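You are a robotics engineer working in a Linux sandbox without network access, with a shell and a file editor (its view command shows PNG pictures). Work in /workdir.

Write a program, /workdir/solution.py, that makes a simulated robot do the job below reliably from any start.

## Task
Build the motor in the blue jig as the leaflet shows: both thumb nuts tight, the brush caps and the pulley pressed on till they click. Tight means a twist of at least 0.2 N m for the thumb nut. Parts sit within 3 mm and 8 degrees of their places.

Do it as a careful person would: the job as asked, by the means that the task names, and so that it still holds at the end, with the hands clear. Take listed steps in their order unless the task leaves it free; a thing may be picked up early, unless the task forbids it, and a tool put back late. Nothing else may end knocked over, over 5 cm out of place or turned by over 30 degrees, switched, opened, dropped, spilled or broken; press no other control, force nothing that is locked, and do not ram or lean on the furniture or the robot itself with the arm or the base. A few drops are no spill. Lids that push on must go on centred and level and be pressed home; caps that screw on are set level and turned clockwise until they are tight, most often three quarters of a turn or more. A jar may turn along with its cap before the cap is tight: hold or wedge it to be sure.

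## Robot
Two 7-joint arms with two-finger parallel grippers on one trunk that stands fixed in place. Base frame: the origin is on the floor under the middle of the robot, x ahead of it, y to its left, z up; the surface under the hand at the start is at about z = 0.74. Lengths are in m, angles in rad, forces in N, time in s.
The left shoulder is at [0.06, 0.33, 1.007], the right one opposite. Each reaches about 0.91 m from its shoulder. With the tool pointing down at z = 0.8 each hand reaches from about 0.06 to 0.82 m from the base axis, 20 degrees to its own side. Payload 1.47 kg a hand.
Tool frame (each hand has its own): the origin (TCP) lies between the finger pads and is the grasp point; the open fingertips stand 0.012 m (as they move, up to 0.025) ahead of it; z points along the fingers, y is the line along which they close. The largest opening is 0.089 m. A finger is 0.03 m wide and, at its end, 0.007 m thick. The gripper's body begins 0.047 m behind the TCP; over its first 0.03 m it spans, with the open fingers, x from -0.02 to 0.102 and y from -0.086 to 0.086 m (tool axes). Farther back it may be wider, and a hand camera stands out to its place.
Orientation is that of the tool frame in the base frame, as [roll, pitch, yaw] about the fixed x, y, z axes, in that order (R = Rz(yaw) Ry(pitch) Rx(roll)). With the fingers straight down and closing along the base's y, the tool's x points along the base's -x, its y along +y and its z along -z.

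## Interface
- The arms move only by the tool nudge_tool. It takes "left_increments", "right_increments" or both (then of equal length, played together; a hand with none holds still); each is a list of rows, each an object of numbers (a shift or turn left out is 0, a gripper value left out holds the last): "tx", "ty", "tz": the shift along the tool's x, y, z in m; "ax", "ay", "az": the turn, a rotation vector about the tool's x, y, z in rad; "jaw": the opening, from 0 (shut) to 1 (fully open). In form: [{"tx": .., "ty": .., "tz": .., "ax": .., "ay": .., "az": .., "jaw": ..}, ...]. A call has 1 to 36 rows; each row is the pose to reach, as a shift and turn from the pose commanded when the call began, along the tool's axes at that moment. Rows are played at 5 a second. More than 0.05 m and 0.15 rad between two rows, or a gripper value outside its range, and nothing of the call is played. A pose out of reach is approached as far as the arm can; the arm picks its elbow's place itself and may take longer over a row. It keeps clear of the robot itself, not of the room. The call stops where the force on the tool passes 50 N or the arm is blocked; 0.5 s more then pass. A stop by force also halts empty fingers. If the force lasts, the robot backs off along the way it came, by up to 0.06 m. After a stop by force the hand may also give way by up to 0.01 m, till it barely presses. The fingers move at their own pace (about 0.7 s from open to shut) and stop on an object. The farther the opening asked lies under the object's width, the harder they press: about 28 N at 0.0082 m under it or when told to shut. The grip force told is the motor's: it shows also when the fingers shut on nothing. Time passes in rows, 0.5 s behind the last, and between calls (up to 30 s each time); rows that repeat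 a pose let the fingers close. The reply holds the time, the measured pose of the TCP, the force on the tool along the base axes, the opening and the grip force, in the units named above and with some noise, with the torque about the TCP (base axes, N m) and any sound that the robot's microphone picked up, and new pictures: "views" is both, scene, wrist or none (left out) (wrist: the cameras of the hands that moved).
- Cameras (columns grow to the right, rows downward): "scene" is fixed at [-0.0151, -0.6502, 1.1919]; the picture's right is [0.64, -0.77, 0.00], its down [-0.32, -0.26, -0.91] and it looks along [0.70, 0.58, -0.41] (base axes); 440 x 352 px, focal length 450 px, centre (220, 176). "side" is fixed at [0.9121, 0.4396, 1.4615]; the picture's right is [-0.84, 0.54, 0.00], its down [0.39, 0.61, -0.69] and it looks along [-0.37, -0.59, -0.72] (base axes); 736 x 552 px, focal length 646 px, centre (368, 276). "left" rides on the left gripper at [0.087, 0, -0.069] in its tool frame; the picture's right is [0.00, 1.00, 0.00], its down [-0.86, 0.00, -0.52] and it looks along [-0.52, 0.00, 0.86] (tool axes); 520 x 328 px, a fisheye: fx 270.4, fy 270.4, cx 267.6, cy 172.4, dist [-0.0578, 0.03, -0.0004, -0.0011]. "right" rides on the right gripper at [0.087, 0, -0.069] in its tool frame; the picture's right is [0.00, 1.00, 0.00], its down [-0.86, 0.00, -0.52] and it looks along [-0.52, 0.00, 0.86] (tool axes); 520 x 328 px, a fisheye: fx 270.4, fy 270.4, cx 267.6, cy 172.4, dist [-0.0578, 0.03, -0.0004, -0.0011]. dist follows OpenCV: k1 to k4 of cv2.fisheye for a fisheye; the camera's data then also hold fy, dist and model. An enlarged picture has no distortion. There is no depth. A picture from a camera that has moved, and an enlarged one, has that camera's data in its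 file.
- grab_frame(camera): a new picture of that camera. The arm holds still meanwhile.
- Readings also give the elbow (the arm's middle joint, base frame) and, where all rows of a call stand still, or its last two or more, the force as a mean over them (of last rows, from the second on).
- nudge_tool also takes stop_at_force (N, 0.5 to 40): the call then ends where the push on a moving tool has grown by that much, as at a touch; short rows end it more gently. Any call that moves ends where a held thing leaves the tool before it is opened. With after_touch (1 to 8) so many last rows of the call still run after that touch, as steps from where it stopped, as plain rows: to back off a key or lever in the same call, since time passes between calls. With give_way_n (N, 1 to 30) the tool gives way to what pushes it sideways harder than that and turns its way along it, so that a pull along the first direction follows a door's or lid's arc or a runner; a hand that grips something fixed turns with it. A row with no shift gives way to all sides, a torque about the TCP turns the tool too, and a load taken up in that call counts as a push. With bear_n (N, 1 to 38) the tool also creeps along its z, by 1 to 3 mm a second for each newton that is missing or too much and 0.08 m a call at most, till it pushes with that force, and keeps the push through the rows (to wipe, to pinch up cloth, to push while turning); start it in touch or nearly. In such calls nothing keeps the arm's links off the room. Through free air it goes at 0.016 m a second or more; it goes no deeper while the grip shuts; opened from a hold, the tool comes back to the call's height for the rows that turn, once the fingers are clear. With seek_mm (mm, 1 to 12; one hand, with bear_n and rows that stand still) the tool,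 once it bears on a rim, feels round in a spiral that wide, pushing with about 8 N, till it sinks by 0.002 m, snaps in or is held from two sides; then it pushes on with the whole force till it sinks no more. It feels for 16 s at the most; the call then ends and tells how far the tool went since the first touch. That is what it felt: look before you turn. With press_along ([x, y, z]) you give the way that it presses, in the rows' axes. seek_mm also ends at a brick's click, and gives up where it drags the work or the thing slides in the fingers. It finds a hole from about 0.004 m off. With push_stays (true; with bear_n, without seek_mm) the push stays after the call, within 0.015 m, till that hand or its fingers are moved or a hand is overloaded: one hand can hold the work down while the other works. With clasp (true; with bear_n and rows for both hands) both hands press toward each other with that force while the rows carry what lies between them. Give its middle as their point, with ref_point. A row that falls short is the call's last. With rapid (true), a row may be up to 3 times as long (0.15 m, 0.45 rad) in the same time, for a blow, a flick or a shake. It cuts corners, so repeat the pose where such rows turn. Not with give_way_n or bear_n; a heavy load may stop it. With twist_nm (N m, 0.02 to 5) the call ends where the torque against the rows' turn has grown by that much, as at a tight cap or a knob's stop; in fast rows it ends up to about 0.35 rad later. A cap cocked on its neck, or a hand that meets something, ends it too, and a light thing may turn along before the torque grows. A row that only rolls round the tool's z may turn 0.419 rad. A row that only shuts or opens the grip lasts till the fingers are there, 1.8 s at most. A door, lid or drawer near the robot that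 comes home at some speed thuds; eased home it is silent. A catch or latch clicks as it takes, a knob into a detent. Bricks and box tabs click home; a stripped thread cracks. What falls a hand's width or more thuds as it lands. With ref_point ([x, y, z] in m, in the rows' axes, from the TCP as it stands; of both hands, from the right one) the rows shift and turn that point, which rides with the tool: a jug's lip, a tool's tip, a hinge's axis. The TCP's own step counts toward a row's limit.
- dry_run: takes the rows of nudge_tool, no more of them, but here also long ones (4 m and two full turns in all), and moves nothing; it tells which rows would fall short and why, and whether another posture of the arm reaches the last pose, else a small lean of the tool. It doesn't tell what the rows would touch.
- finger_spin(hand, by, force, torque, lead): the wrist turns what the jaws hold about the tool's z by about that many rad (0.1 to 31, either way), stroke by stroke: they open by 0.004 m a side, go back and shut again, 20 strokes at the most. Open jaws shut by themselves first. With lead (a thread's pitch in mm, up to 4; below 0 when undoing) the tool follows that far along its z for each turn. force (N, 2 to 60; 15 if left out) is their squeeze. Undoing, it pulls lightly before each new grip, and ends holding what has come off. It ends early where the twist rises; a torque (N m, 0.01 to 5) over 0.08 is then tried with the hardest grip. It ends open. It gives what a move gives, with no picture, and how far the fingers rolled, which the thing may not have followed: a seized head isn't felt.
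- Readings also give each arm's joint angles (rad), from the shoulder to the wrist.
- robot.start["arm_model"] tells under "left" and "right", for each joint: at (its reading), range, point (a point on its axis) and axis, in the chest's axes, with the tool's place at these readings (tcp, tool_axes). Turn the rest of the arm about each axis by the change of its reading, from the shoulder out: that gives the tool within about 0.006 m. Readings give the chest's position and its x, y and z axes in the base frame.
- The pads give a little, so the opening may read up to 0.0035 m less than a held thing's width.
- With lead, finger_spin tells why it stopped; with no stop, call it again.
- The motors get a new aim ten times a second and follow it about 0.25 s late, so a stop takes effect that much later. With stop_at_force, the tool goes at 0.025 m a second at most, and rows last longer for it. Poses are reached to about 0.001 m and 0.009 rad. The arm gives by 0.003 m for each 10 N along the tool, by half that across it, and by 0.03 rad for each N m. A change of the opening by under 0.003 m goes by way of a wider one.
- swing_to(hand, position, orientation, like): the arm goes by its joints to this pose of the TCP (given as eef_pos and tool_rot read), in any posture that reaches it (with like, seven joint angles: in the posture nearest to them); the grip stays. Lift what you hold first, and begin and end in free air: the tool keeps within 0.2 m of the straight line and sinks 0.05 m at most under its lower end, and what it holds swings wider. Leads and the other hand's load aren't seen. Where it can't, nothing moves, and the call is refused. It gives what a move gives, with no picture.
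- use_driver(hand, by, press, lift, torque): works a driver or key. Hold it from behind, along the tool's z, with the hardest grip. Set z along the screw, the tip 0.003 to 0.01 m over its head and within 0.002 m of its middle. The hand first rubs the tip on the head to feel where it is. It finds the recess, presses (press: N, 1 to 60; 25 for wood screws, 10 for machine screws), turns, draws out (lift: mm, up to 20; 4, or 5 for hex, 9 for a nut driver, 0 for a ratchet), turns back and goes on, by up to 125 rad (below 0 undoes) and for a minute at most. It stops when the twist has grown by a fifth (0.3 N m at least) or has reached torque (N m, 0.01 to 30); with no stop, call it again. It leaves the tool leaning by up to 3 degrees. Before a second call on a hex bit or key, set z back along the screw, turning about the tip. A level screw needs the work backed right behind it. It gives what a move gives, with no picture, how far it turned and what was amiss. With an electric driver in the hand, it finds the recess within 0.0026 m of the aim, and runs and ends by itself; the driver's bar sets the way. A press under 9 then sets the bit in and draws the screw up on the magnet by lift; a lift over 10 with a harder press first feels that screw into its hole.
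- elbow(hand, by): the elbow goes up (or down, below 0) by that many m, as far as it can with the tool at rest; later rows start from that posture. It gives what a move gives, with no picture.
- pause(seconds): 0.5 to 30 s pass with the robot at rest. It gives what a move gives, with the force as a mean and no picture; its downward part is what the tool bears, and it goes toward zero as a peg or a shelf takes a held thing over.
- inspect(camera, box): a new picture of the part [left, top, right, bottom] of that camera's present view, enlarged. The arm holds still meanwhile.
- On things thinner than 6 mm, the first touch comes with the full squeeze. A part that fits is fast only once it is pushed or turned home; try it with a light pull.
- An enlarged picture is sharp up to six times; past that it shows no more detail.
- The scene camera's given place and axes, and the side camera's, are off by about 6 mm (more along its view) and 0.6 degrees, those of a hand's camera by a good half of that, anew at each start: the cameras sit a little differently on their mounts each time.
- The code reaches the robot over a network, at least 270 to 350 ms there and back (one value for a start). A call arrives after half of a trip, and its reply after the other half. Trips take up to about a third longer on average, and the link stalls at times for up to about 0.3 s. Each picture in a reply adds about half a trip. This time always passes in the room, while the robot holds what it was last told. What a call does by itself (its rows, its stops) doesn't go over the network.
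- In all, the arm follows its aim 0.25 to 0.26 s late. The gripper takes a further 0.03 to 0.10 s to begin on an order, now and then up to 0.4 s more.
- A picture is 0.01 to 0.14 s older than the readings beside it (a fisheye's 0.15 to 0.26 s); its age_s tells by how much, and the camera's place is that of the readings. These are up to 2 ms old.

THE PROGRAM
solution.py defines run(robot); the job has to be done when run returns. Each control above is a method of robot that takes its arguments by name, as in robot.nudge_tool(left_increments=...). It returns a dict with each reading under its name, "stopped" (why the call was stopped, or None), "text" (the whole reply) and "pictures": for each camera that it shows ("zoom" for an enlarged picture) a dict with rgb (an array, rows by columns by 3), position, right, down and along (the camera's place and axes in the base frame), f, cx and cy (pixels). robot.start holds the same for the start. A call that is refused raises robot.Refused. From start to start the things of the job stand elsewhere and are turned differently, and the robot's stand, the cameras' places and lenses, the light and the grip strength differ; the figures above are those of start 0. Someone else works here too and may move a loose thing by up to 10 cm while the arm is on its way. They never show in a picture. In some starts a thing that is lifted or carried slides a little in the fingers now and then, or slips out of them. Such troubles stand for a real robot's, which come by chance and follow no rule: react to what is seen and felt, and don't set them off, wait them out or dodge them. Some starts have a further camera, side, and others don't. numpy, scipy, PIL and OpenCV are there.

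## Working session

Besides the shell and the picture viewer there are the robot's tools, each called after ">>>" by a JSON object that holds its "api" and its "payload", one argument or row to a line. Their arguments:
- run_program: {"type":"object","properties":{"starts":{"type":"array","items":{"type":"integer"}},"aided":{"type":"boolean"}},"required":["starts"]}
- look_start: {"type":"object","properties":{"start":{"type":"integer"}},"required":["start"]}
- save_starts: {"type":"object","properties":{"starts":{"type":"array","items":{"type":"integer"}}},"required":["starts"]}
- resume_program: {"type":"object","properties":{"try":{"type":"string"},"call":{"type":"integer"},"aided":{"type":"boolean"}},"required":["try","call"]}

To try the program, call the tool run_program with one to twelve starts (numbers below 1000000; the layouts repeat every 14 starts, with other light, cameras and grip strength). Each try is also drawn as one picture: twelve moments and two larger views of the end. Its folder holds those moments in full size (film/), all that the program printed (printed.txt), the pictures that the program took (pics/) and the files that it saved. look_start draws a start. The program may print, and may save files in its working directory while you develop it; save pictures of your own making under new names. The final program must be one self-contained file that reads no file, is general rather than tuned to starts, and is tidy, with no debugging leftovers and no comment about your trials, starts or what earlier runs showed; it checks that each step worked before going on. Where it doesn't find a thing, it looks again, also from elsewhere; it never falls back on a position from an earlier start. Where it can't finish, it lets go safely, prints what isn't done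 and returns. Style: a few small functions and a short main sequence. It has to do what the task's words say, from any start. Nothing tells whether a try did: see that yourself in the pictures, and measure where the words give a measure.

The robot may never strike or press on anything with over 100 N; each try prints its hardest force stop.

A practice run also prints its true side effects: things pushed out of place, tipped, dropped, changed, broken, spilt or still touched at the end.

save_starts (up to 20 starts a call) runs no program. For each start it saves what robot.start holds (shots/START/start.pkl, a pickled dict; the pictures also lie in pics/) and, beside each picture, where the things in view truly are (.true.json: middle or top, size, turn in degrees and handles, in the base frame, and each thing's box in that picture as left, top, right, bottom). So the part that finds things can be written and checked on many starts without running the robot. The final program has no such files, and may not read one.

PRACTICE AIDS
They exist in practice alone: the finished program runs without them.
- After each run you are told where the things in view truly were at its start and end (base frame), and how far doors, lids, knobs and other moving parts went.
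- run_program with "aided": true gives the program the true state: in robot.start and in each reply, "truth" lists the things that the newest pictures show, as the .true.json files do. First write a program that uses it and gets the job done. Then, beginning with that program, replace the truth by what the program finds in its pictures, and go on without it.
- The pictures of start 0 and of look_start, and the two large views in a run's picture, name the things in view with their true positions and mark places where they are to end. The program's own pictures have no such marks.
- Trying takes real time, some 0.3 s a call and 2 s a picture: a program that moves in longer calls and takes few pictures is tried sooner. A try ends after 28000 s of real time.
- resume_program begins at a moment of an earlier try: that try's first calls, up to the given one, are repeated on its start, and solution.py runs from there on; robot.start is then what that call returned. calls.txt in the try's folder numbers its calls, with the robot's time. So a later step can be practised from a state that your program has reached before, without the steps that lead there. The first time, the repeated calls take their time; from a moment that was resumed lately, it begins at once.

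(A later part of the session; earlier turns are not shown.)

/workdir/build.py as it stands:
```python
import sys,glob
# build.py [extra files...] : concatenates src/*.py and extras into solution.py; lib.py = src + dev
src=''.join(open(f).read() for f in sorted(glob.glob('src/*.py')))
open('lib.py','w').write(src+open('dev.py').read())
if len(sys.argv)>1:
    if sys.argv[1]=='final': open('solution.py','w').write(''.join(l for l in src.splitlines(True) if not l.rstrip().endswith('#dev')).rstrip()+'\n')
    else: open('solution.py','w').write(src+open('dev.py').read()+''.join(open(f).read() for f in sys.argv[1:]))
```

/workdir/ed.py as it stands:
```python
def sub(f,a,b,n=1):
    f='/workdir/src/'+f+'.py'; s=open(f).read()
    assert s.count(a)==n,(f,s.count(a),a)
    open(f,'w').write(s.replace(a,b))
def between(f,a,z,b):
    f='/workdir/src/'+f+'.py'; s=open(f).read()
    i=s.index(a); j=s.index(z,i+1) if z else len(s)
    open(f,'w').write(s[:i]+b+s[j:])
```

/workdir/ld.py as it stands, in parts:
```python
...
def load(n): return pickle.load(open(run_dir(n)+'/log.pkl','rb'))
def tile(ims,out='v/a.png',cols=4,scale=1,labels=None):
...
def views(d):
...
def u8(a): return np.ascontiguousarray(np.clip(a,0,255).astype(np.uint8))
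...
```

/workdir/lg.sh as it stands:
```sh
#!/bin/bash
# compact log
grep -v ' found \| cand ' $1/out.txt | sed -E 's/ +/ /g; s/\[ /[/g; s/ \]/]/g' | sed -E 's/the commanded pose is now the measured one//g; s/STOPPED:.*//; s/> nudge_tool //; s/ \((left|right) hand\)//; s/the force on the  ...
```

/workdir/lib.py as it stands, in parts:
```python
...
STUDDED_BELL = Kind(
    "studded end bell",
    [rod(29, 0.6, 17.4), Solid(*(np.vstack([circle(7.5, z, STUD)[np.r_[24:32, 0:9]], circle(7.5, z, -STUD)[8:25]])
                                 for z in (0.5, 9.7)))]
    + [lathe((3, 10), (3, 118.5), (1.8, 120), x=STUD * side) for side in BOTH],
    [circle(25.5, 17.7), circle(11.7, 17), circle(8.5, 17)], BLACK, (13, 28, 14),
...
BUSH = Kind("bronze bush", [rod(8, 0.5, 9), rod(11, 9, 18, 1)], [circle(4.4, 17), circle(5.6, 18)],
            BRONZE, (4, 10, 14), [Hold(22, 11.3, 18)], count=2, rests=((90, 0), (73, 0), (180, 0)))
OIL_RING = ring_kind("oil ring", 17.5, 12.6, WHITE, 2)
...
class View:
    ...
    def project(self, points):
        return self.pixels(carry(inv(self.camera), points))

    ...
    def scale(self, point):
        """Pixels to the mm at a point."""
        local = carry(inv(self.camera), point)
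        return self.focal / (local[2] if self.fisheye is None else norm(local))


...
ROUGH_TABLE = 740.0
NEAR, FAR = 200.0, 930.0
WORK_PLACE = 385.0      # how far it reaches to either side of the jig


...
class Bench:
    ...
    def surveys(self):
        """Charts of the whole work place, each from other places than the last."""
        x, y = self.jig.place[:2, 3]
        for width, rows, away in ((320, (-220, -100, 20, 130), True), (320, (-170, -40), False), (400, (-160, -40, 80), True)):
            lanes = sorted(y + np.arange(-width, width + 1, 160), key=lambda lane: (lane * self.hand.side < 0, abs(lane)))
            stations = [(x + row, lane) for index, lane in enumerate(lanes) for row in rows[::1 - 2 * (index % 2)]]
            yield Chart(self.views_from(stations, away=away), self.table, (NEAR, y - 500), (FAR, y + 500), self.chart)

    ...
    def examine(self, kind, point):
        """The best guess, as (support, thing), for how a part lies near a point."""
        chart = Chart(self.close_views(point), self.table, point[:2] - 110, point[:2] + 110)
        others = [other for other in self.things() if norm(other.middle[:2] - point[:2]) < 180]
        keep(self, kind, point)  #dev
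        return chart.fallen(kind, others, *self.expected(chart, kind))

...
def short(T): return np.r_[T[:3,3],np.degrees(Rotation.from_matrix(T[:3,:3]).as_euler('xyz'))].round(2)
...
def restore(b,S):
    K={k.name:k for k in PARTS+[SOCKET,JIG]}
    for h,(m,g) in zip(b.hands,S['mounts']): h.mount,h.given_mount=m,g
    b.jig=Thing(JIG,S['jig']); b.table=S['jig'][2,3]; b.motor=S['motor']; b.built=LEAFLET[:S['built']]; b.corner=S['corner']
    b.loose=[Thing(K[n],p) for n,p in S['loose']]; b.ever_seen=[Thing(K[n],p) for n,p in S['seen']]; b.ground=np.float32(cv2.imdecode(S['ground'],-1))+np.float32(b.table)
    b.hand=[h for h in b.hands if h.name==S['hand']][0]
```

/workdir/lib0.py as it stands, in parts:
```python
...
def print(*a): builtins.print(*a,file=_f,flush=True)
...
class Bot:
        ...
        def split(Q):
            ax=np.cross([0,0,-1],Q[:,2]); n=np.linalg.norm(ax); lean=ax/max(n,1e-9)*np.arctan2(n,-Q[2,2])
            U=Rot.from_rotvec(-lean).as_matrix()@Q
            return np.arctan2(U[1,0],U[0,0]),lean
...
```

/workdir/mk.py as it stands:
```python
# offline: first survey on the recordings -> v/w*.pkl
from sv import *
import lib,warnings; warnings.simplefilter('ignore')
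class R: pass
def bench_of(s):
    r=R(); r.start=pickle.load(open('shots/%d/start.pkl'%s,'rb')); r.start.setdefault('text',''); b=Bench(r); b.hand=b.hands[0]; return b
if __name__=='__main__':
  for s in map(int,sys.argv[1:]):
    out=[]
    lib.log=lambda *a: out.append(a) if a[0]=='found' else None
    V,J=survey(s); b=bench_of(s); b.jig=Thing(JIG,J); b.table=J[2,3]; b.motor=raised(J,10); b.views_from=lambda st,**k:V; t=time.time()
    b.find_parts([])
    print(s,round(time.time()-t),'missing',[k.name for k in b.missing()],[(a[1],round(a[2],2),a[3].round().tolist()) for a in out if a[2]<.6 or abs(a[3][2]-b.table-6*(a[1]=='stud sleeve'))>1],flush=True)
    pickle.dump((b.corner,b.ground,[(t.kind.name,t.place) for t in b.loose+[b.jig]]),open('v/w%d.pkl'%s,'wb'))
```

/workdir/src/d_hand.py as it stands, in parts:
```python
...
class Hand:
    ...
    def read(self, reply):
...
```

View /workdir/v/a.png

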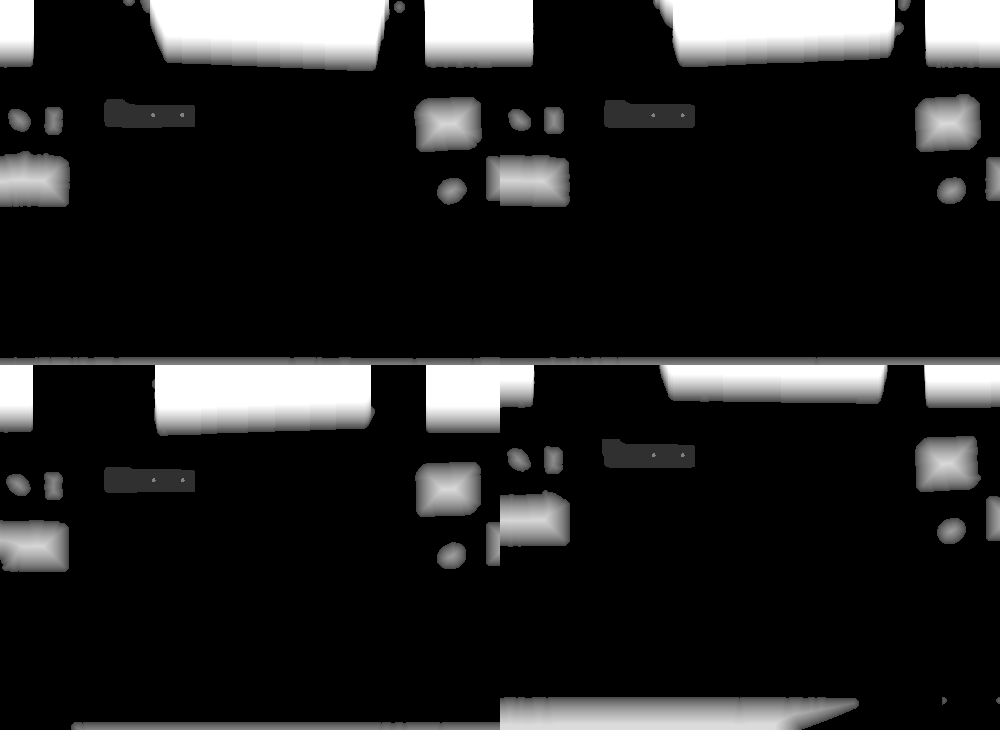

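```bash
cd /workdir && cat > t.py <<'E'
from ed import *
sub('e_find','NEAR, FAR = 200.0, 930.0\nWORK_PLACE = 385.0      # how far it reaches to either side of the jig\n','FAR = 930.0\nWORK_PLACE, FRONT = 385.0, 338.0    # how far it reaches to either side of the jig, and toward the robot\n')
sub('g_bench','(NEAR, y - 500)','(x - FRONT, y - 500)')
E
python3 t.py; grep -n NEAR src/*.py; python3 build.py x_flip.py; (OMP_NUM_THREADS=1 python3 mk.py 0 1 2 3 4 5 6 > o1 2>&1 & OMP_NUM_THREADS=1 python3 mk.py 7 8 9 10 11 12 13 > o2 2>&1; wait; grep -c 'missing \[\]' o1 o2)
cat > t.py <<'E'
# smoke test of the new search on old close views
from mock import *
for d,kind,ix,pt in (('016_start32',STUDDED_BELL,(39,43),(564,6)),('017_start41',BUSH,(96,100),(440,47)),('016_start30',OIL_RING,(71,75),(564,-95))):
    V=views('runs/'+d)[ix[0]:ix[1]]
    fs=sorted(glob.glob('runs/%s/state*.pkl'%d),key=lambda f:int(re.search(r'state(\d+)',f)[1])); S=pickle.load(open(fs[2] if kind is OIL_RING else fs[-1],'rb'))
    b=bench_of(0); restore(b,S); b.loose=[t for t in b.loose if t.kind is not kind]; b.close_views=lambda p:V; lib.keep=lambda *a:None; t=time.time()
    s,th=b.examine(kind,np.array([*pt,750.])); print(d,s,short(th.place),time.time()-t)
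E
OMP_NUM_THREADS=1 python3 t.py 2>&1 | grep -v guess
```

```text
src/c_view.py:34:        return cv2.remap(self.rgb, pixels.astype(np.float32), None, cv2.INTER_LINEAR, borderMode=cv2.BORDER_REPLICATE)
src/e_find.py:29:                layers.append(cv2.remap(view.tones, np.float32(pixels.reshape(self.grid.shape)), None, cv2.INTER_LINEAR,
o1:7
o2:7
[0 c0 v-1]    lean studded end bell 0.74 [508.56 -11.05 771.98 104.39   1.09 -68.6 ]
[0 c0 v-1]    lean studded end bell 0.73 [508.56 -11.05 771.98 104.39   1.09 -68.6 ]
[0 c0 v-1]    lean studded end bell 0.42 [511.92  -6.25 757.22  95.67  15.03 -63.85]
[0 c0 v-1]    lean studded end bell 0.44 [512.04  -6.2  757.29  95.77  12.88 -64.45]
016_start32 0.7362459546925566 [508.56 -11.05 771.98 104.39   1.09 -68.6 ] 19.563122749328613
[0 c0 v-1]    lean bronze bush 0.92 [ 475.95   82.2   758.21  179.92   -1.04 -180.  ]
[0 c0 v-1]    lean bronze bush 0.78 [477.2   82.51 732.7    1.25  -6.87  -0.01]
[0 c0 v-1]    lean bronze bush 0.63 [474.18  73.56 742.89   0.54  71.12  85.13]
[0 c0 v-1]    lean bronze bush 0.56 [ 473.37   93.64  745.56  -20.05   81.57 -103.34]
017_start41 0.9221428571428572 [ 475.95   82.2   758.21  179.92   -1.04 -180.  ] 15.604514122009277
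[0 c0 v-1]    lean oil ring 0.68 [564.72 -95.57 760.8    0.07  -1.03   0.31]
[0 c0 v-1]    lean oil ring 0.55 [565.59 -96.27 771.65 169.52  77.72 165.77]
016_start30 0.6790697674418604 [564.72 -95.57 760.8    0.07  -1.03   0.31] 6.430135726928711
```

>>> {"api": "run_program", "payload": {
  "starts": [37,38,40,17]
}}

```text
start 37: the program ran to its end; ended at 306 s after 125 calls; force stops 0; side effects: none; picture: runs/018_start37/film.png
truly, at the start (base frame, m): studded end bell middle [0.44, 0.014, 0.8], turned -19.0 degrees; bronze bush middle [0.673, 0.342, 0.749], turned -77.0 degrees; bronze bush middle [0.689, -0.026, 0.749], turned -84.0 degrees; oil ring middle [0.585, 0.13, 0.744], turned 77.0 degrees; oil ring middle [0.811, 0.346, 0.744], turned -89.0 degrees; field ring middle [0.418, 0.285, 0.766], turned 141.0 degrees; armature middle [0.374, 0.113, 0.799], turned 94.0 degrees; stud sleeve middle [0.699, 0.197, 0.785], turned -90.0 degrees; stud sleeve middle [0.699, 0.139, 0.785], turned -90.0 degrees; thrust collar middle [0.639, 0.079, 0.744], turned 153.0 degrees; top end bell middle [0.526, -0.162, 0.764], turned 19.0 degrees; thick washer middle [0.383, -0.079, 0.744], turned 126.0 degrees; brush cartridge middle [0.729, 0.035, 0.75], turned -175.0 degrees; thick washer middle [0.73, -0.073, 0.744], turned -127.0 degrees; brush cartridge middle [0.697, -0.199, 0.75], turned 146.0 degrees; thumb nut middle [0.5, 0.221, 0.747], turned 137.0 degrees
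truly, at the end (base frame, m): studded end bell middle [0.474, 0.024, 0.8], turned 70.0 degrees; bronze bush middle [0.466, 0.116, 0.75], turned -41.0 degrees; bronze bush middle [0.689, -0.026, 0.749], turned -84.0 degrees; oil ring middle [0.585, 0.13, 0.744], turned 77.0 degrees; oil ring middle [0.811, 0.346, 0.744], turned -89.0 degrees; field ring middle [0.418, 0.285, 0.766], turned 141.0 degrees; armature middle [0.374, 0.113, 0.799], turned 94.0 degrees; stud sleeve middle [0.699, 0.197, 0.785], turned -90.0 degrees; stud sleeve middle [0.699, 0.139, 0.785], turned -90.0 degrees; thrust collar middle [0.639, 0.079, 0.744], turned 153.0 degrees; top end bell middle [0.526, -0.162, 0.764], turned 19.0 degrees; thick washer middle [0.383, -0.079, 0.744], turned 126.0 degrees; brush cartridge middle [0.729, 0.035, 0.75], turned -175.0 degrees; thick washer middle [0.73, -0.073, 0.744], turned -127.0 degrees; brush cartridge middle [0.697, -0.199, 0.75], turned 146.0 degrees; thumb nut middle [0.5, 0.221, 0.747], turned 137.0 degrees

start 38: the program ran to its end; ended at 346 s after 136 calls; force stops 0; side effects: none; picture: runs/018_start38/film.png
truly, at the start (base frame, m): studded end bell middle [0.472, -0.158, 0.8], turned -38.0 degrees; bronze bush middle [0.377, 0.032, 0.749], turned -9.0 degrees; bronze bush middle [0.794, -0.129, 0.749], turned 106.0 degrees; oil ring middle [0.84, 0.139, 0.744], turned -171.0 degrees; oil ring middle [0.455, 0.15, 0.744], turned -41.0 degrees; field ring middle [0.588, 0.05, 0.766], turned -78.0 degrees; armature middle [0.666, 0.064, 0.799], turned 143.0 degrees; stud sleeve middle [0.749, -0.003, 0.785], turned -90.0 degrees; stud sleeve middle [0.749, -0.061, 0.785], turned -90.0 degrees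; thrust collar middle [0.811, -0.299, 0.744], turned -180.0 degrees; top end bell middle [0.522, -0.32, 0.764], turned 45.0 degrees; thick washer middle [0.632, -0.291, 0.744], turned 118.0 degrees; brush cartridge middle [0.688, -0.167, 0.75], turned 171.0 degrees; thick washer middle [0.715, -0.264, 0.744], turned 52.0 degrees; brush cartridge middle [0.648, -0.364, 0.75], turned 5.0 degrees; thumb nut middle [0.744, -0.359, 0.747], turned 52.0 degrees
truly, at the end (base frame, m): studded end bell middle [0.472, -0.158, 0.8], turned -38.0 degrees; bronze bush middle [0.377, 0.032, 0.749], turned -9.0 degrees; bronze bush middle [0.794, -0.129, 0.749], turned 106.0 degrees; oil ring middle [0.84, 0.139, 0.744], turned -171.0 degrees; oil ring middle [0.455, 0.15, 0.744], turned -41.0 degrees; field ring middle [0.508, -0.039, 0.766], turned -73.0 degrees; armature middle [0.666, 0.064, 0.799], turned 143.0 degrees; stud sleeve middle [0.749, -0.003, 0.785], turned -90.0 degrees; stud sleeve middle [0.749, -0.061, 0.785], turned -90.0 degrees; thrust collar middle [0.811, -0.299, 0.744], turned -180.0 degrees; top end bell middle [0.522, -0.32, 0.764], turned 45.0 degrees; thick washer middle [0.632, -0.291, 0.744], turned 118.0 degrees; brush cartridge middle [0.688, -0.167, 0.75], turned 171.0 degrees; thick washer middle [0.715, -0.264, 0.744], turned 52.0 degrees; brush cartridge middle [0.648, -0.364, 0.75], turned 5.0 degrees; thumb nut middle [0.4, -0.055, 0.753], turned -146.0 degrees

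start 40: the program ran to its end; ended at 215 s after 97 calls; force stops 0; side effects: none; picture: runs/018_start40/film.png
truly, at the start (base frame, m): studded end bell middle [0.463, 0.077, 0.8], turned -99.0 degrees; bronze bush middle [0.567, 0.25, 0.749], turned 70.0 degrees; bronze bush middle [0.655, 0.318, 0.749], turned -92.0 degrees; oil ring middle [0.562, 0.193, 0.744], turned -11.0 degrees; oil ring middle [0.788, -0.011, 0.744], turned -141.0 degrees; field ring middle [0.461, 0.229, 0.766], turned -61.0 degrees; armature middle [0.794, 0.208, 0.799], turned -87.0 degrees; stud sleeve middle [0.749, 0.197, 0.785], turned -90.0 degrees; stud sleeve middle [0.749, 0.139, 0.785], turned -90.0 degrees; thrust collar middle [0.715, -0.129, 0.744], turned 141.0 degrees; top end bell middle [0.615, -0.135, 0.764], turned -90.0 degrees; thick washer middle [0.375, -0.059, 0.744], turned -35.0 degrees; brush cartridge middle [0.522, -0.016, 0.75], turned -51.0 degrees; thick washer middle [0.576, -0.267, 0.744], turned 126.0 degrees; brush cartridge middle [0.734, 0.01, 0.75], turned 106.0 degrees; thumb nut middle [0.756, -0.291, 0.747], turned 40.0 degrees
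truly, at the end (base frame, m): studded end bell middle [0.463, 0.077, 0.8], turned -99.0 degrees; bronze bush middle [0.567, 0.25, 0.749], turned 70.0 degrees; bronze bush middle [0.655, 0.318, 0.749], turned -92.0 degrees; oil ring middle [0.562, 0.193, 0.744], turned -11.0 degrees; oil ring middle [0.788, -0.011, 0.744], turned -141.0 degrees; field ring middle [0.461, 0.229, 0.766], turned -61.0 degrees; armature middle [0.794, 0.208, 0.799], turned -87.0 degrees; stud sleeve middle [0.749, 0.197, 0.785], turned -90.0 degrees; stud sleeve middle [0.749, 0.139, 0.785], turned -90.0 degrees; thrust collar middle [0.715, -0.129, 0.744], turned 141.0 degrees; top end bell middle [0.615, -0.135, 0.764], turned -90.0 degrees; thick washer middle [0.375, -0.059, 0.744], turned -35.0 degrees; brush cartridge middle [0.522, -0.016, 0.75], turned -51.0 degrees; thick washer middle [0.576, -0.267, 0.744], turned 126.0 degrees; brush cartridge middle [0.734, 0.01, 0.75], turned 106.0 degrees; thumb nut middle [0.756, -0.291, 0.747], turned 40.0 degrees

start 17: the program ran to its end; ended at 291 s after 125 calls; force stops 0; side effects: none; picture: runs/018_start17/film.png
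truly, at the start (base frame, m): studded end bell middle [0.422, 0.095, 0.8], turned 25.0 degrees; bronze bush middle [0.516, 0.117, 0.749], turned -17.0 degrees; bronze bush middle [0.533, 0.065, 0.749], turned -71.0 degrees; oil ring middle [0.756, 0.273, 0.744], turned -1.0 degrees; oil ring middle [0.781, 0.176, 0.744], turned -141.0 degrees; field ring middle [0.635, 0.171, 0.766], turned 98.0 degrees; armature middle [0.392, -0.029, 0.799], turned 136.0 degrees; stud sleeve middle [0.699, 0.147, 0.785], turned -90.0 degrees; stud sleeve middle [0.699, 0.089, 0.785], turned -90.0 degrees; thrust collar middle [0.596, 0.031, 0.744], turned -123.0 degrees; top end bell middle [0.453, -0.214, 0.764], turned -159.0 degrees; thick washer middle [0.64, -0.178, 0.744], turned 34.0 degrees; brush cartridge middle [0.468, -0.026, 0.75], turned 97.0 degrees; thick washer middle [0.732, -0.221, 0.744], turned -5.0 degrees; brush cartridge middle [0.502, -0.038, 0.75], turned -157.0 degrees; thumb nut middle [0.57, -0.28, 0.747], turned -149.0 degrees
truly, at the end (base frame, m): studded end bell middle [0.422, 0.095, 0.8], turned 25.0 degrees; bronze bush middle [0.516, 0.117, 0.749], turned -17.0 degrees; bronze bush middle [0.533, 0.065, 0.749], turned -71.0 degrees; oil ring middle [0.756, 0.273, 0.744], turned -1.0 degrees; oil ring middle [0.781, 0.176, 0.744], turned -141.0 degrees; field ring middle [0.635, 0.171, 0.766], turned 98.0 degrees; armature middle [0.392, -0.029, 0.799], turned 136.0 degrees; stud sleeve middle [0.47, 0.031, 0.779], turned -62.0 degrees; stud sleeve middle [0.699, 0.089, 0.785], turned -90.0 degrees; thrust collar middle [0.596, 0.031, 0.744], turned -123.0 degrees; top end bell middle [0.453, -0.214, 0.764], turned -159.0 degrees;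 thick washer middle [0.64, -0.178, 0.744], turned 34.0 degrees; brush cartridge middle [0.468, -0.026, 0.75], turned 97.0 degrees; thick washer middle [0.732, -0.221, 0.744], turned -5.0 degrees; brush cartridge middle [0.502, -0.038, 0.75], turned -157.0 degrees; thumb nut middle [0.57, -0.28, 0.747], turned -149.0 degrees
```

```bash
cd /workdir; for s in 37 38 40 17; do echo "=== $s"; bash lg.sh runs/018_start$s | grep -vE ' jig |missing|guess| lean | at \[' | cut -c1-200 ; done
```

```text
=== 37
[125 c71 v35] STEP studded end bell left 7.94 grip [46. 13.53 51.36 180. 50. 90.] tilts [50, 54] fall 0.0
[146 c73 v36] sight 0.87 [0.7 0.57 0. 0. 0. 0.28]
[154 c76 v37] held 5.4 0.84 [0.03 -0.38 0.29 -0.16 -0.16 0.25]
[157 c77 v37] weight [-0.4 0.3 -1.4] [0. -0.1 0.03]
[162 c78 v37] ["left hand out of reach, approached as far as the arm can: row 21 (row 21: the arm would meet the robot's body; short by 0.024 m and 0.122 rad)"] 
[162 c78 v37] miss [8.7 45.43 9.37 -3.43 -9.08 -10.74]
[162 c78 v37] cramped [0.16 -0.99 -0.79 3.16 -1.02 0.18 0.52]
[172 c82 v38] load 0.37 [1.19 -0.26 -1.07 -0. -0.68 0.17] slid 0.55 [-0.01 5.13 -11.24 10.35 -0.05 0.69]
[172 c82 v38] wide 0.55 [-0.01 5.13 -11.24 10.35 -0.05 0.69]
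[178 c84 v38] down -2.46 [-0.44 -0.82] [0.6 0.1 2.]
[204 c93 v42] EXPECT [428.29 449.55 772.47 104. 0. -90.] got 0.81 [414.75 451.28 772.36 104.23 0.37 -89.04] tilt 104.23 off [-13.52 1.53 -0.16]
[204 c93 v42] STEP studded end bell left 6.47 grip [-46. 7.27 46.1 180. 50. 90.] tilts [54, 50] fall 0.0
[217 c95 v43] sight 0.76 [0.71 -0.12 -0.5 0. -0.47 0.12]
[223 c98 v44] held 5.5 0.76 [0.98 -0.11 0.71 0.14 -0.15 0.2]
[225 c99 v44] weight [1. 0.4 -1.4] [0.07 0.04 -0.01]
[225 c99 v44] detour
[233 c101 v45] load 0.49 [-0.62 2.44 0.01 -0.01 -0.02 3.56] slid 0.56 [-0.71 11.03 0.67 1.72 0.53 -0.5]
[238 c103 v45] ["row 5: F
[238 c103 v45] down 0.89 [-0.84 0.1] [-0.4 -0.1 0.8]
[243 c104 v45] STEP bronze bush left 9.51 grip [-15.52 0. 35.2 180. -70. 0.] tilts [70, 20] fall 3.77
[252 c107 v46] sight 0.95 [0.64 -0.18 0. 0. 0. 0.]
[257 c110 v47] held 21.7 0.92 [-0.04 0.09 -0.06 -0.21 0.26 0.05]
[259 c111 v47] weight [0. -0.2 0.] [-0.02 0.01 -0.03]
[264 c113 v48] load 0.95 [-0. 0.04 0.29 0.03 0. 0.] slid 0.95 [-0.06 0.05 0.18 0.1 0.35 0.27]
[269 c115 v48] down 2.04 [0.69 0.14] [-0.5 0. 2.3]
[296 c124 v52] EXPECT [461.57 109.76 751.12 -60. 90. 0.] got 0.82 [461.64 108.58 747.09 21.05 70.9 82.37] tilt 72.22 off [-0.22 -1.6 -0.77]
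[296 c124 v52] NOPLAN bronze bush
=== 38
[73 c39 v19] cramped [-2.75 -0.99 2.57 0.66 0.47 1.57 -3.]
[102 c56 v26] cramped [-2.95 -0.95 2.55 0.75 0.47 1.53 -3.01]
[114 c61 v27] ['right hand out of reach, approached as far as the arm can: row 4 (row 4: joint 1, 7 at its end (1 is at the shoulder); short by 0.021 m and 0.017 rad)'] 
[114 c61 v27] miss [10.58 17.87 1.18 0.21 0.23 -0.86]
[114 c61 v27] cramped [-3.07 -1.01 2.3 0.74 0.68 1.58 -3.06]
[148 c80 v35] STEP thumb nut right 9.45 grip [-15.02 0. 28.74 180. -70. 0.] tilts [70, 20] fall 2.56
[174 c83 v36] sight 0.69 [1.06 -0.49 0. 0. 0. 0.]
[178 c86 v37] held 25.4 0.79 [-0.02 -0.18 -0.32 0.15 0.16 -0.06]
[181 c87 v37] weight [1.2 0.4 -0.1] [0.03 -0.01 -0.03]
[187 c89 v38] load 0.8 [0. -0.57 0.29 -2.39 0. 0.01] slid 0.85 [-0.57 -0.13 1.94 -0.14 -0.96 -0.11]
[191 c91 v38] down 1.34 [0.32 0.2] [-0.4 -0.6 1.8]
[213 c100 v42] EXPECT [403.62 -61.47 752.38 -120. 90. 0.] got 0.6 [403.26 -61.48 752.6 -110.02 85.25 7.41] tilt 91.62 off [-0.02 0.18 -0.02]
[213 c100 v42] FALLEN 0.6 [403.27 -61.5 752.5 -136.41 87.7 -19.05]
[213 c100 v42] NOPLAN thumb nut
[213 c100 v42] STEP field ring right 6.22 grip [0.15 0. 45.93 180. -50. 0.] tilts [50, 40] fall 0.0
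[242 c102 v43] sight 0.56 [0.82 -0.52 0. 0. 0. 0.]
[248 c105 v44] held 57.7 0.54 [0.43 -0.33 0.41 -0.07 0.06 -0.2]
[250 c106 v44] weight [0.2 1.2 -4.7] [0.01 0.01 0.03]
[256 c108 v45] load 0.69 [-0. 0.85 1.59 1.13 0. 0.] slid 0.68 [-0.1 0.41 1.44 0.53 0.06 -0.09]
[262 c110 v45] ["row 5: F
[262 c110 v45] down -0.57 [0.25 0.3] [-0.1 -0.3 -2.8]
[284 c119 v49] EXPECT [358.87 -212.46 768.78 60. 90. 0.] got 0.64 [351.06 -215.18 768.42 -95.76 84.71 -155.22] tilt 90.53 off [-7.6 -2.59 -0.61]
[284 c119 v49] STEP field ring right 5.76 grip [-6.28 0. 38.27 180. -50. 0.] tilts [41, 50] fall 0.0
[299 c122 v50] sight 0.66 [0. -0.1 0.68 -0.12 -0.01 -0.]
[305 c125 v51] held 58.2 0.64 [0.3 0.7 1.85 1.54 -0. -0.05]
[308 c126 v51] weight [0.3 0.2 -3.1] [-0.03 -0.03 0.01]
[313 c127 v51] cramped [-2.35 0.02 2.9 2.37 -1.76 0.24 1.94]
[328 c131 v52] load 0.53 [0.04 -0.12 0. 0. 0. -0.] slid 0.56 [-1.04 -0.74 -0.6 -0.94 1.38 -0.05]
[328 c131 v52] wide 0.53 [0.04 -0.12 0. 0. 0. -0.]
[333 c133 v52] ["row 5: F
[333 c133 v52] down 1.79 [-0.18 0.3] [-0.6 -0.1 -1.9]
=== 40
[6 c2 v1] miss [3.82 0.43 3.3 -0.03 0.06 0.15]
[37 c18 v8] cramped [2.91 -0.68 -2.04 1.61 -0.63 1.25 -2.25]
[133 c75 v35] STEP brush cap right 10.71 grip [-0. -13.71 27.46 180. -60. 90.] tilts [60, 30] fall 7.79
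[162 c78 v36] sight 1.0 [0.15 -0.61 0. 0. 0. 0.52]
[166 c81 v37] held 22.8 1.0 [0.54 0.81 0.53 -0.14 0.13 -0.06]
[168 c82 v37] weight [0. -0.4 0.4] [-0.01 0.01 -0.02]
[177 c85 v38] load 0.92 [0. -0. -0.58 -0. -0.35 0.] slid 0.96 [0.43 -0.39 1.52 0.04 -2.42 -0.28]
[182 c87 v38] ["row 1: F
[182 c87 v38] down 5.21 [-2. 1.98] [0. 0.2 0.3]
[204 c96 v42] EXPECT [483.51 -148.97 749.6 -90. -0. 30.] got 0.64 [472.58 -135.83 741.77 -94.41 3.16 28.79] tilt 94.4 off [-10.81 13.18 -8.4]
[204 c96 v42] NOPLAN brush cap
[204 c96 v42] NOPLAN brush cartridge
=== 17
[124 c70 v34] cramped [2.82 -0.69 -2.5 1.23 -0.39 1.34 3.05]
[133 c74 v35] STEP pulley left 9.63 grip [-11.69 0. 27.15 180. -60. 0.] tilts [60, 30] fall 7.08
[159 c77 v36] sight 0.98 [0.2 0.08 0. 0. 0. -0.]
[163 c80 v37] held 23.0 1.0 [-0.05 0.06 -1.03 -0.25 0.07 0.19]
[165 c81 v37] weight [-0.3 -0.9 -1.2] [0.03 0.03 0.]
[171 c83 v38] load 0.98 [-0. 0. 0.23 0. -0. 0.] slid 0.98 [1.94 -0.02 -0.01 -0.08 -7.86 -0.03]
[175 c85 v38] down 5.69 [0.57 -0.59] [0.4 -1.1 2.5]
[197 c94 v42] EXPECT [469.89 191.26 752.13 -90. 90. 0.] got 0.91 [471.35 193.46 751.53 176.24 89.59 -93.57] tilt 90.41 off [1.43 2.2 -0.66]
[197 c94 v42] NOPLAN pulley
[197 c94 v42] STEP stud sleeve left 9.6 grip [-18.5 0. 82.53 180. -50. 0.] tilts [50, 40] fall 5.45
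[210 c96 v43] sight 0.96 [0.61 0.06 0. 0. 0. -0.]
[215 c99 v44] held 12.8 0.98 [0.71 0.13 0.55 -0.04 0.04 0.07]
[217 c100 v44] weight [-0.1 -0.7 -0.2] [-0.03 0.01 -0.02]
[223 c102 v45] load 0.98 [0. 0.17 -0.01 0.2 -0. 0.] slid 0.97 [-0.01 0.17 0.22 0.21 -0.02 0.]
[228 c104 v45] down 4.5 [0.56 -0.23] [-0.5 0.1 0.6]
[250 c113 v49] EXPECT [373.89 223.76 746.63 -90. 90. 0.] got 0.94 [375.35 222.36 746.51 -1.47 89.96 88.39] tilt 89.96 off [1.56 -1.4 -0.09]
[250 c113 v49] STEP stud sleeve left 8.38 grip [20.62 0. 74.72 180. 30. 0.] tilts [60, 30] fall 0.0
[263 c115 v50] sight 0.95 [-0. -0. 0.22 -0.03 -0. -0.]
[268 c118 v51] held 12.7 0.95 [-0.23 -1.45 -0.42 -1.41 -0.21 0.18]
[270 c119 v51] weight [0.7 0.2 0.3] [0.01 -0.02 0.04]
[276 c121 v52] load 0.96 [0.28 0.11 0. 0. 0. 0.] slid 0.98 [-0.35 0.11 -0.86 0.09 -3.45 -0.09]
[281 c123 v52] down -0.51 [0.3 -0.5] [-0.4 1.6 6.2]
```

```bash
cd /workdir && cat > t.py <<'E'
from ld import *; from lib import *
ims=[]
for d,i0,p in (('018_start40',39,(476,-140,749)),('018_start17',39,(471,190,751)),('018_start38',39,(399,-55,752)),('018_start37',49,(466,116,750))):
    V=views('runs/'+d)
    for v in V[i0:i0+4]:
        u=v.project(np.array([p],float))[0]; print(v.scale(np.array(p,float)))
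        ims.append(cv2.resize(cv2.getRectSubPix(u8(255*(v.rgb/255)**.7),(110,110),tuple(map(float,u))),None,fx=2.4,fy=2.4,interpolation=2))
tile(ims,cols=4)
E
OMP_NUM_THREADS=1 python3 t.py | head -4
```

```text
1.9071090986350083
1.9085972558932611
1.8951568006814847
1.885841255844109
```

View /workdir/v/a.png

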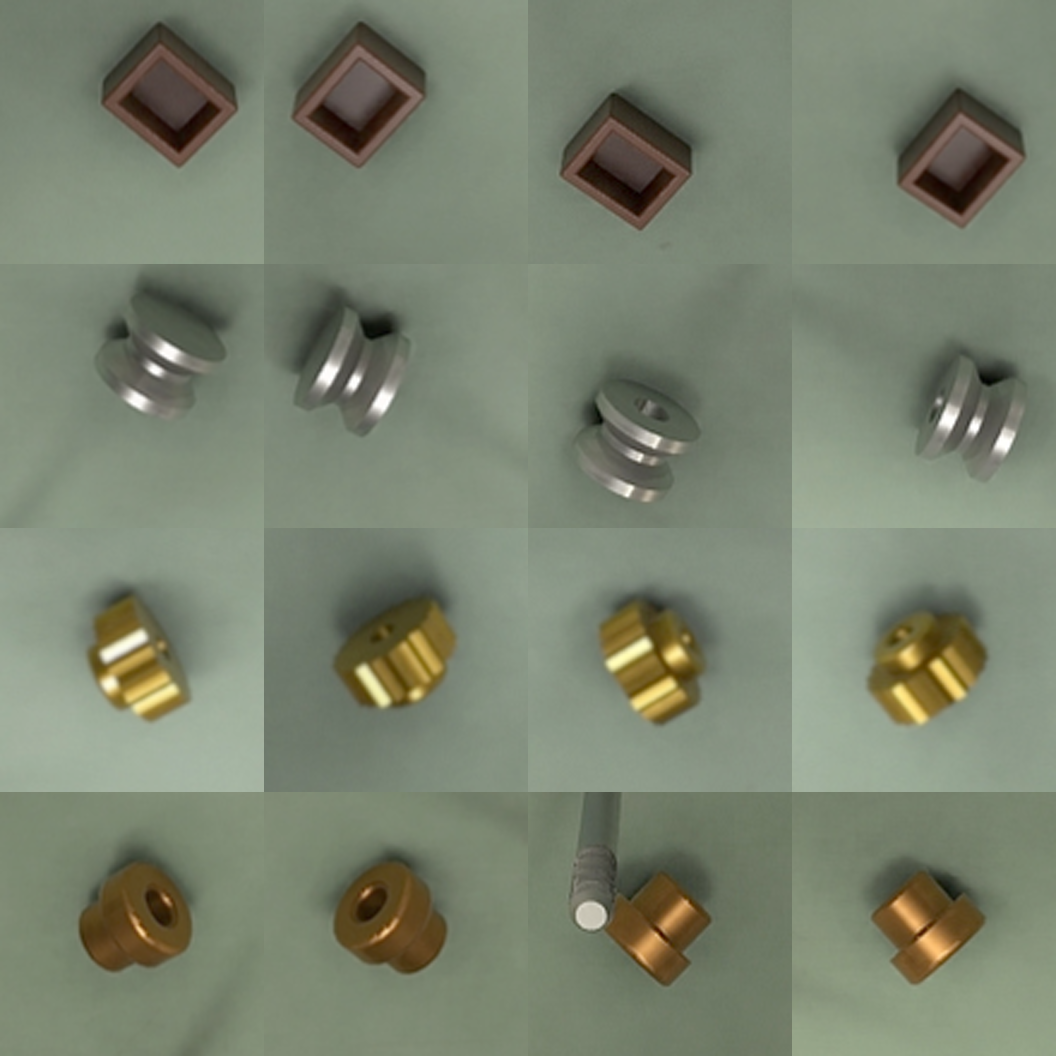

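```bash
cd /workdir && cat > t.py <<'E'
from ld import *; from lib import *
ims=[]
for d in ('017_start37','017_start38'):
    V=views('runs/'+d); L=open('runs/%s/out.txt'%d).read().split('\n')
    for i,l in enumerate(L):
        if 'STEP brush cartridge' in l:
            n=int(re.search(r'v(\d+)\]',l)[1]); ims.append(cv2.resize(u8(255*(V[n+1].rgb/255)**.7),(300,300),interpolation=3))
tile(ims,cols=5)
E
OMP_NUM_THREADS=1 python3 t.py | head -4
```

```text
(no output)
```

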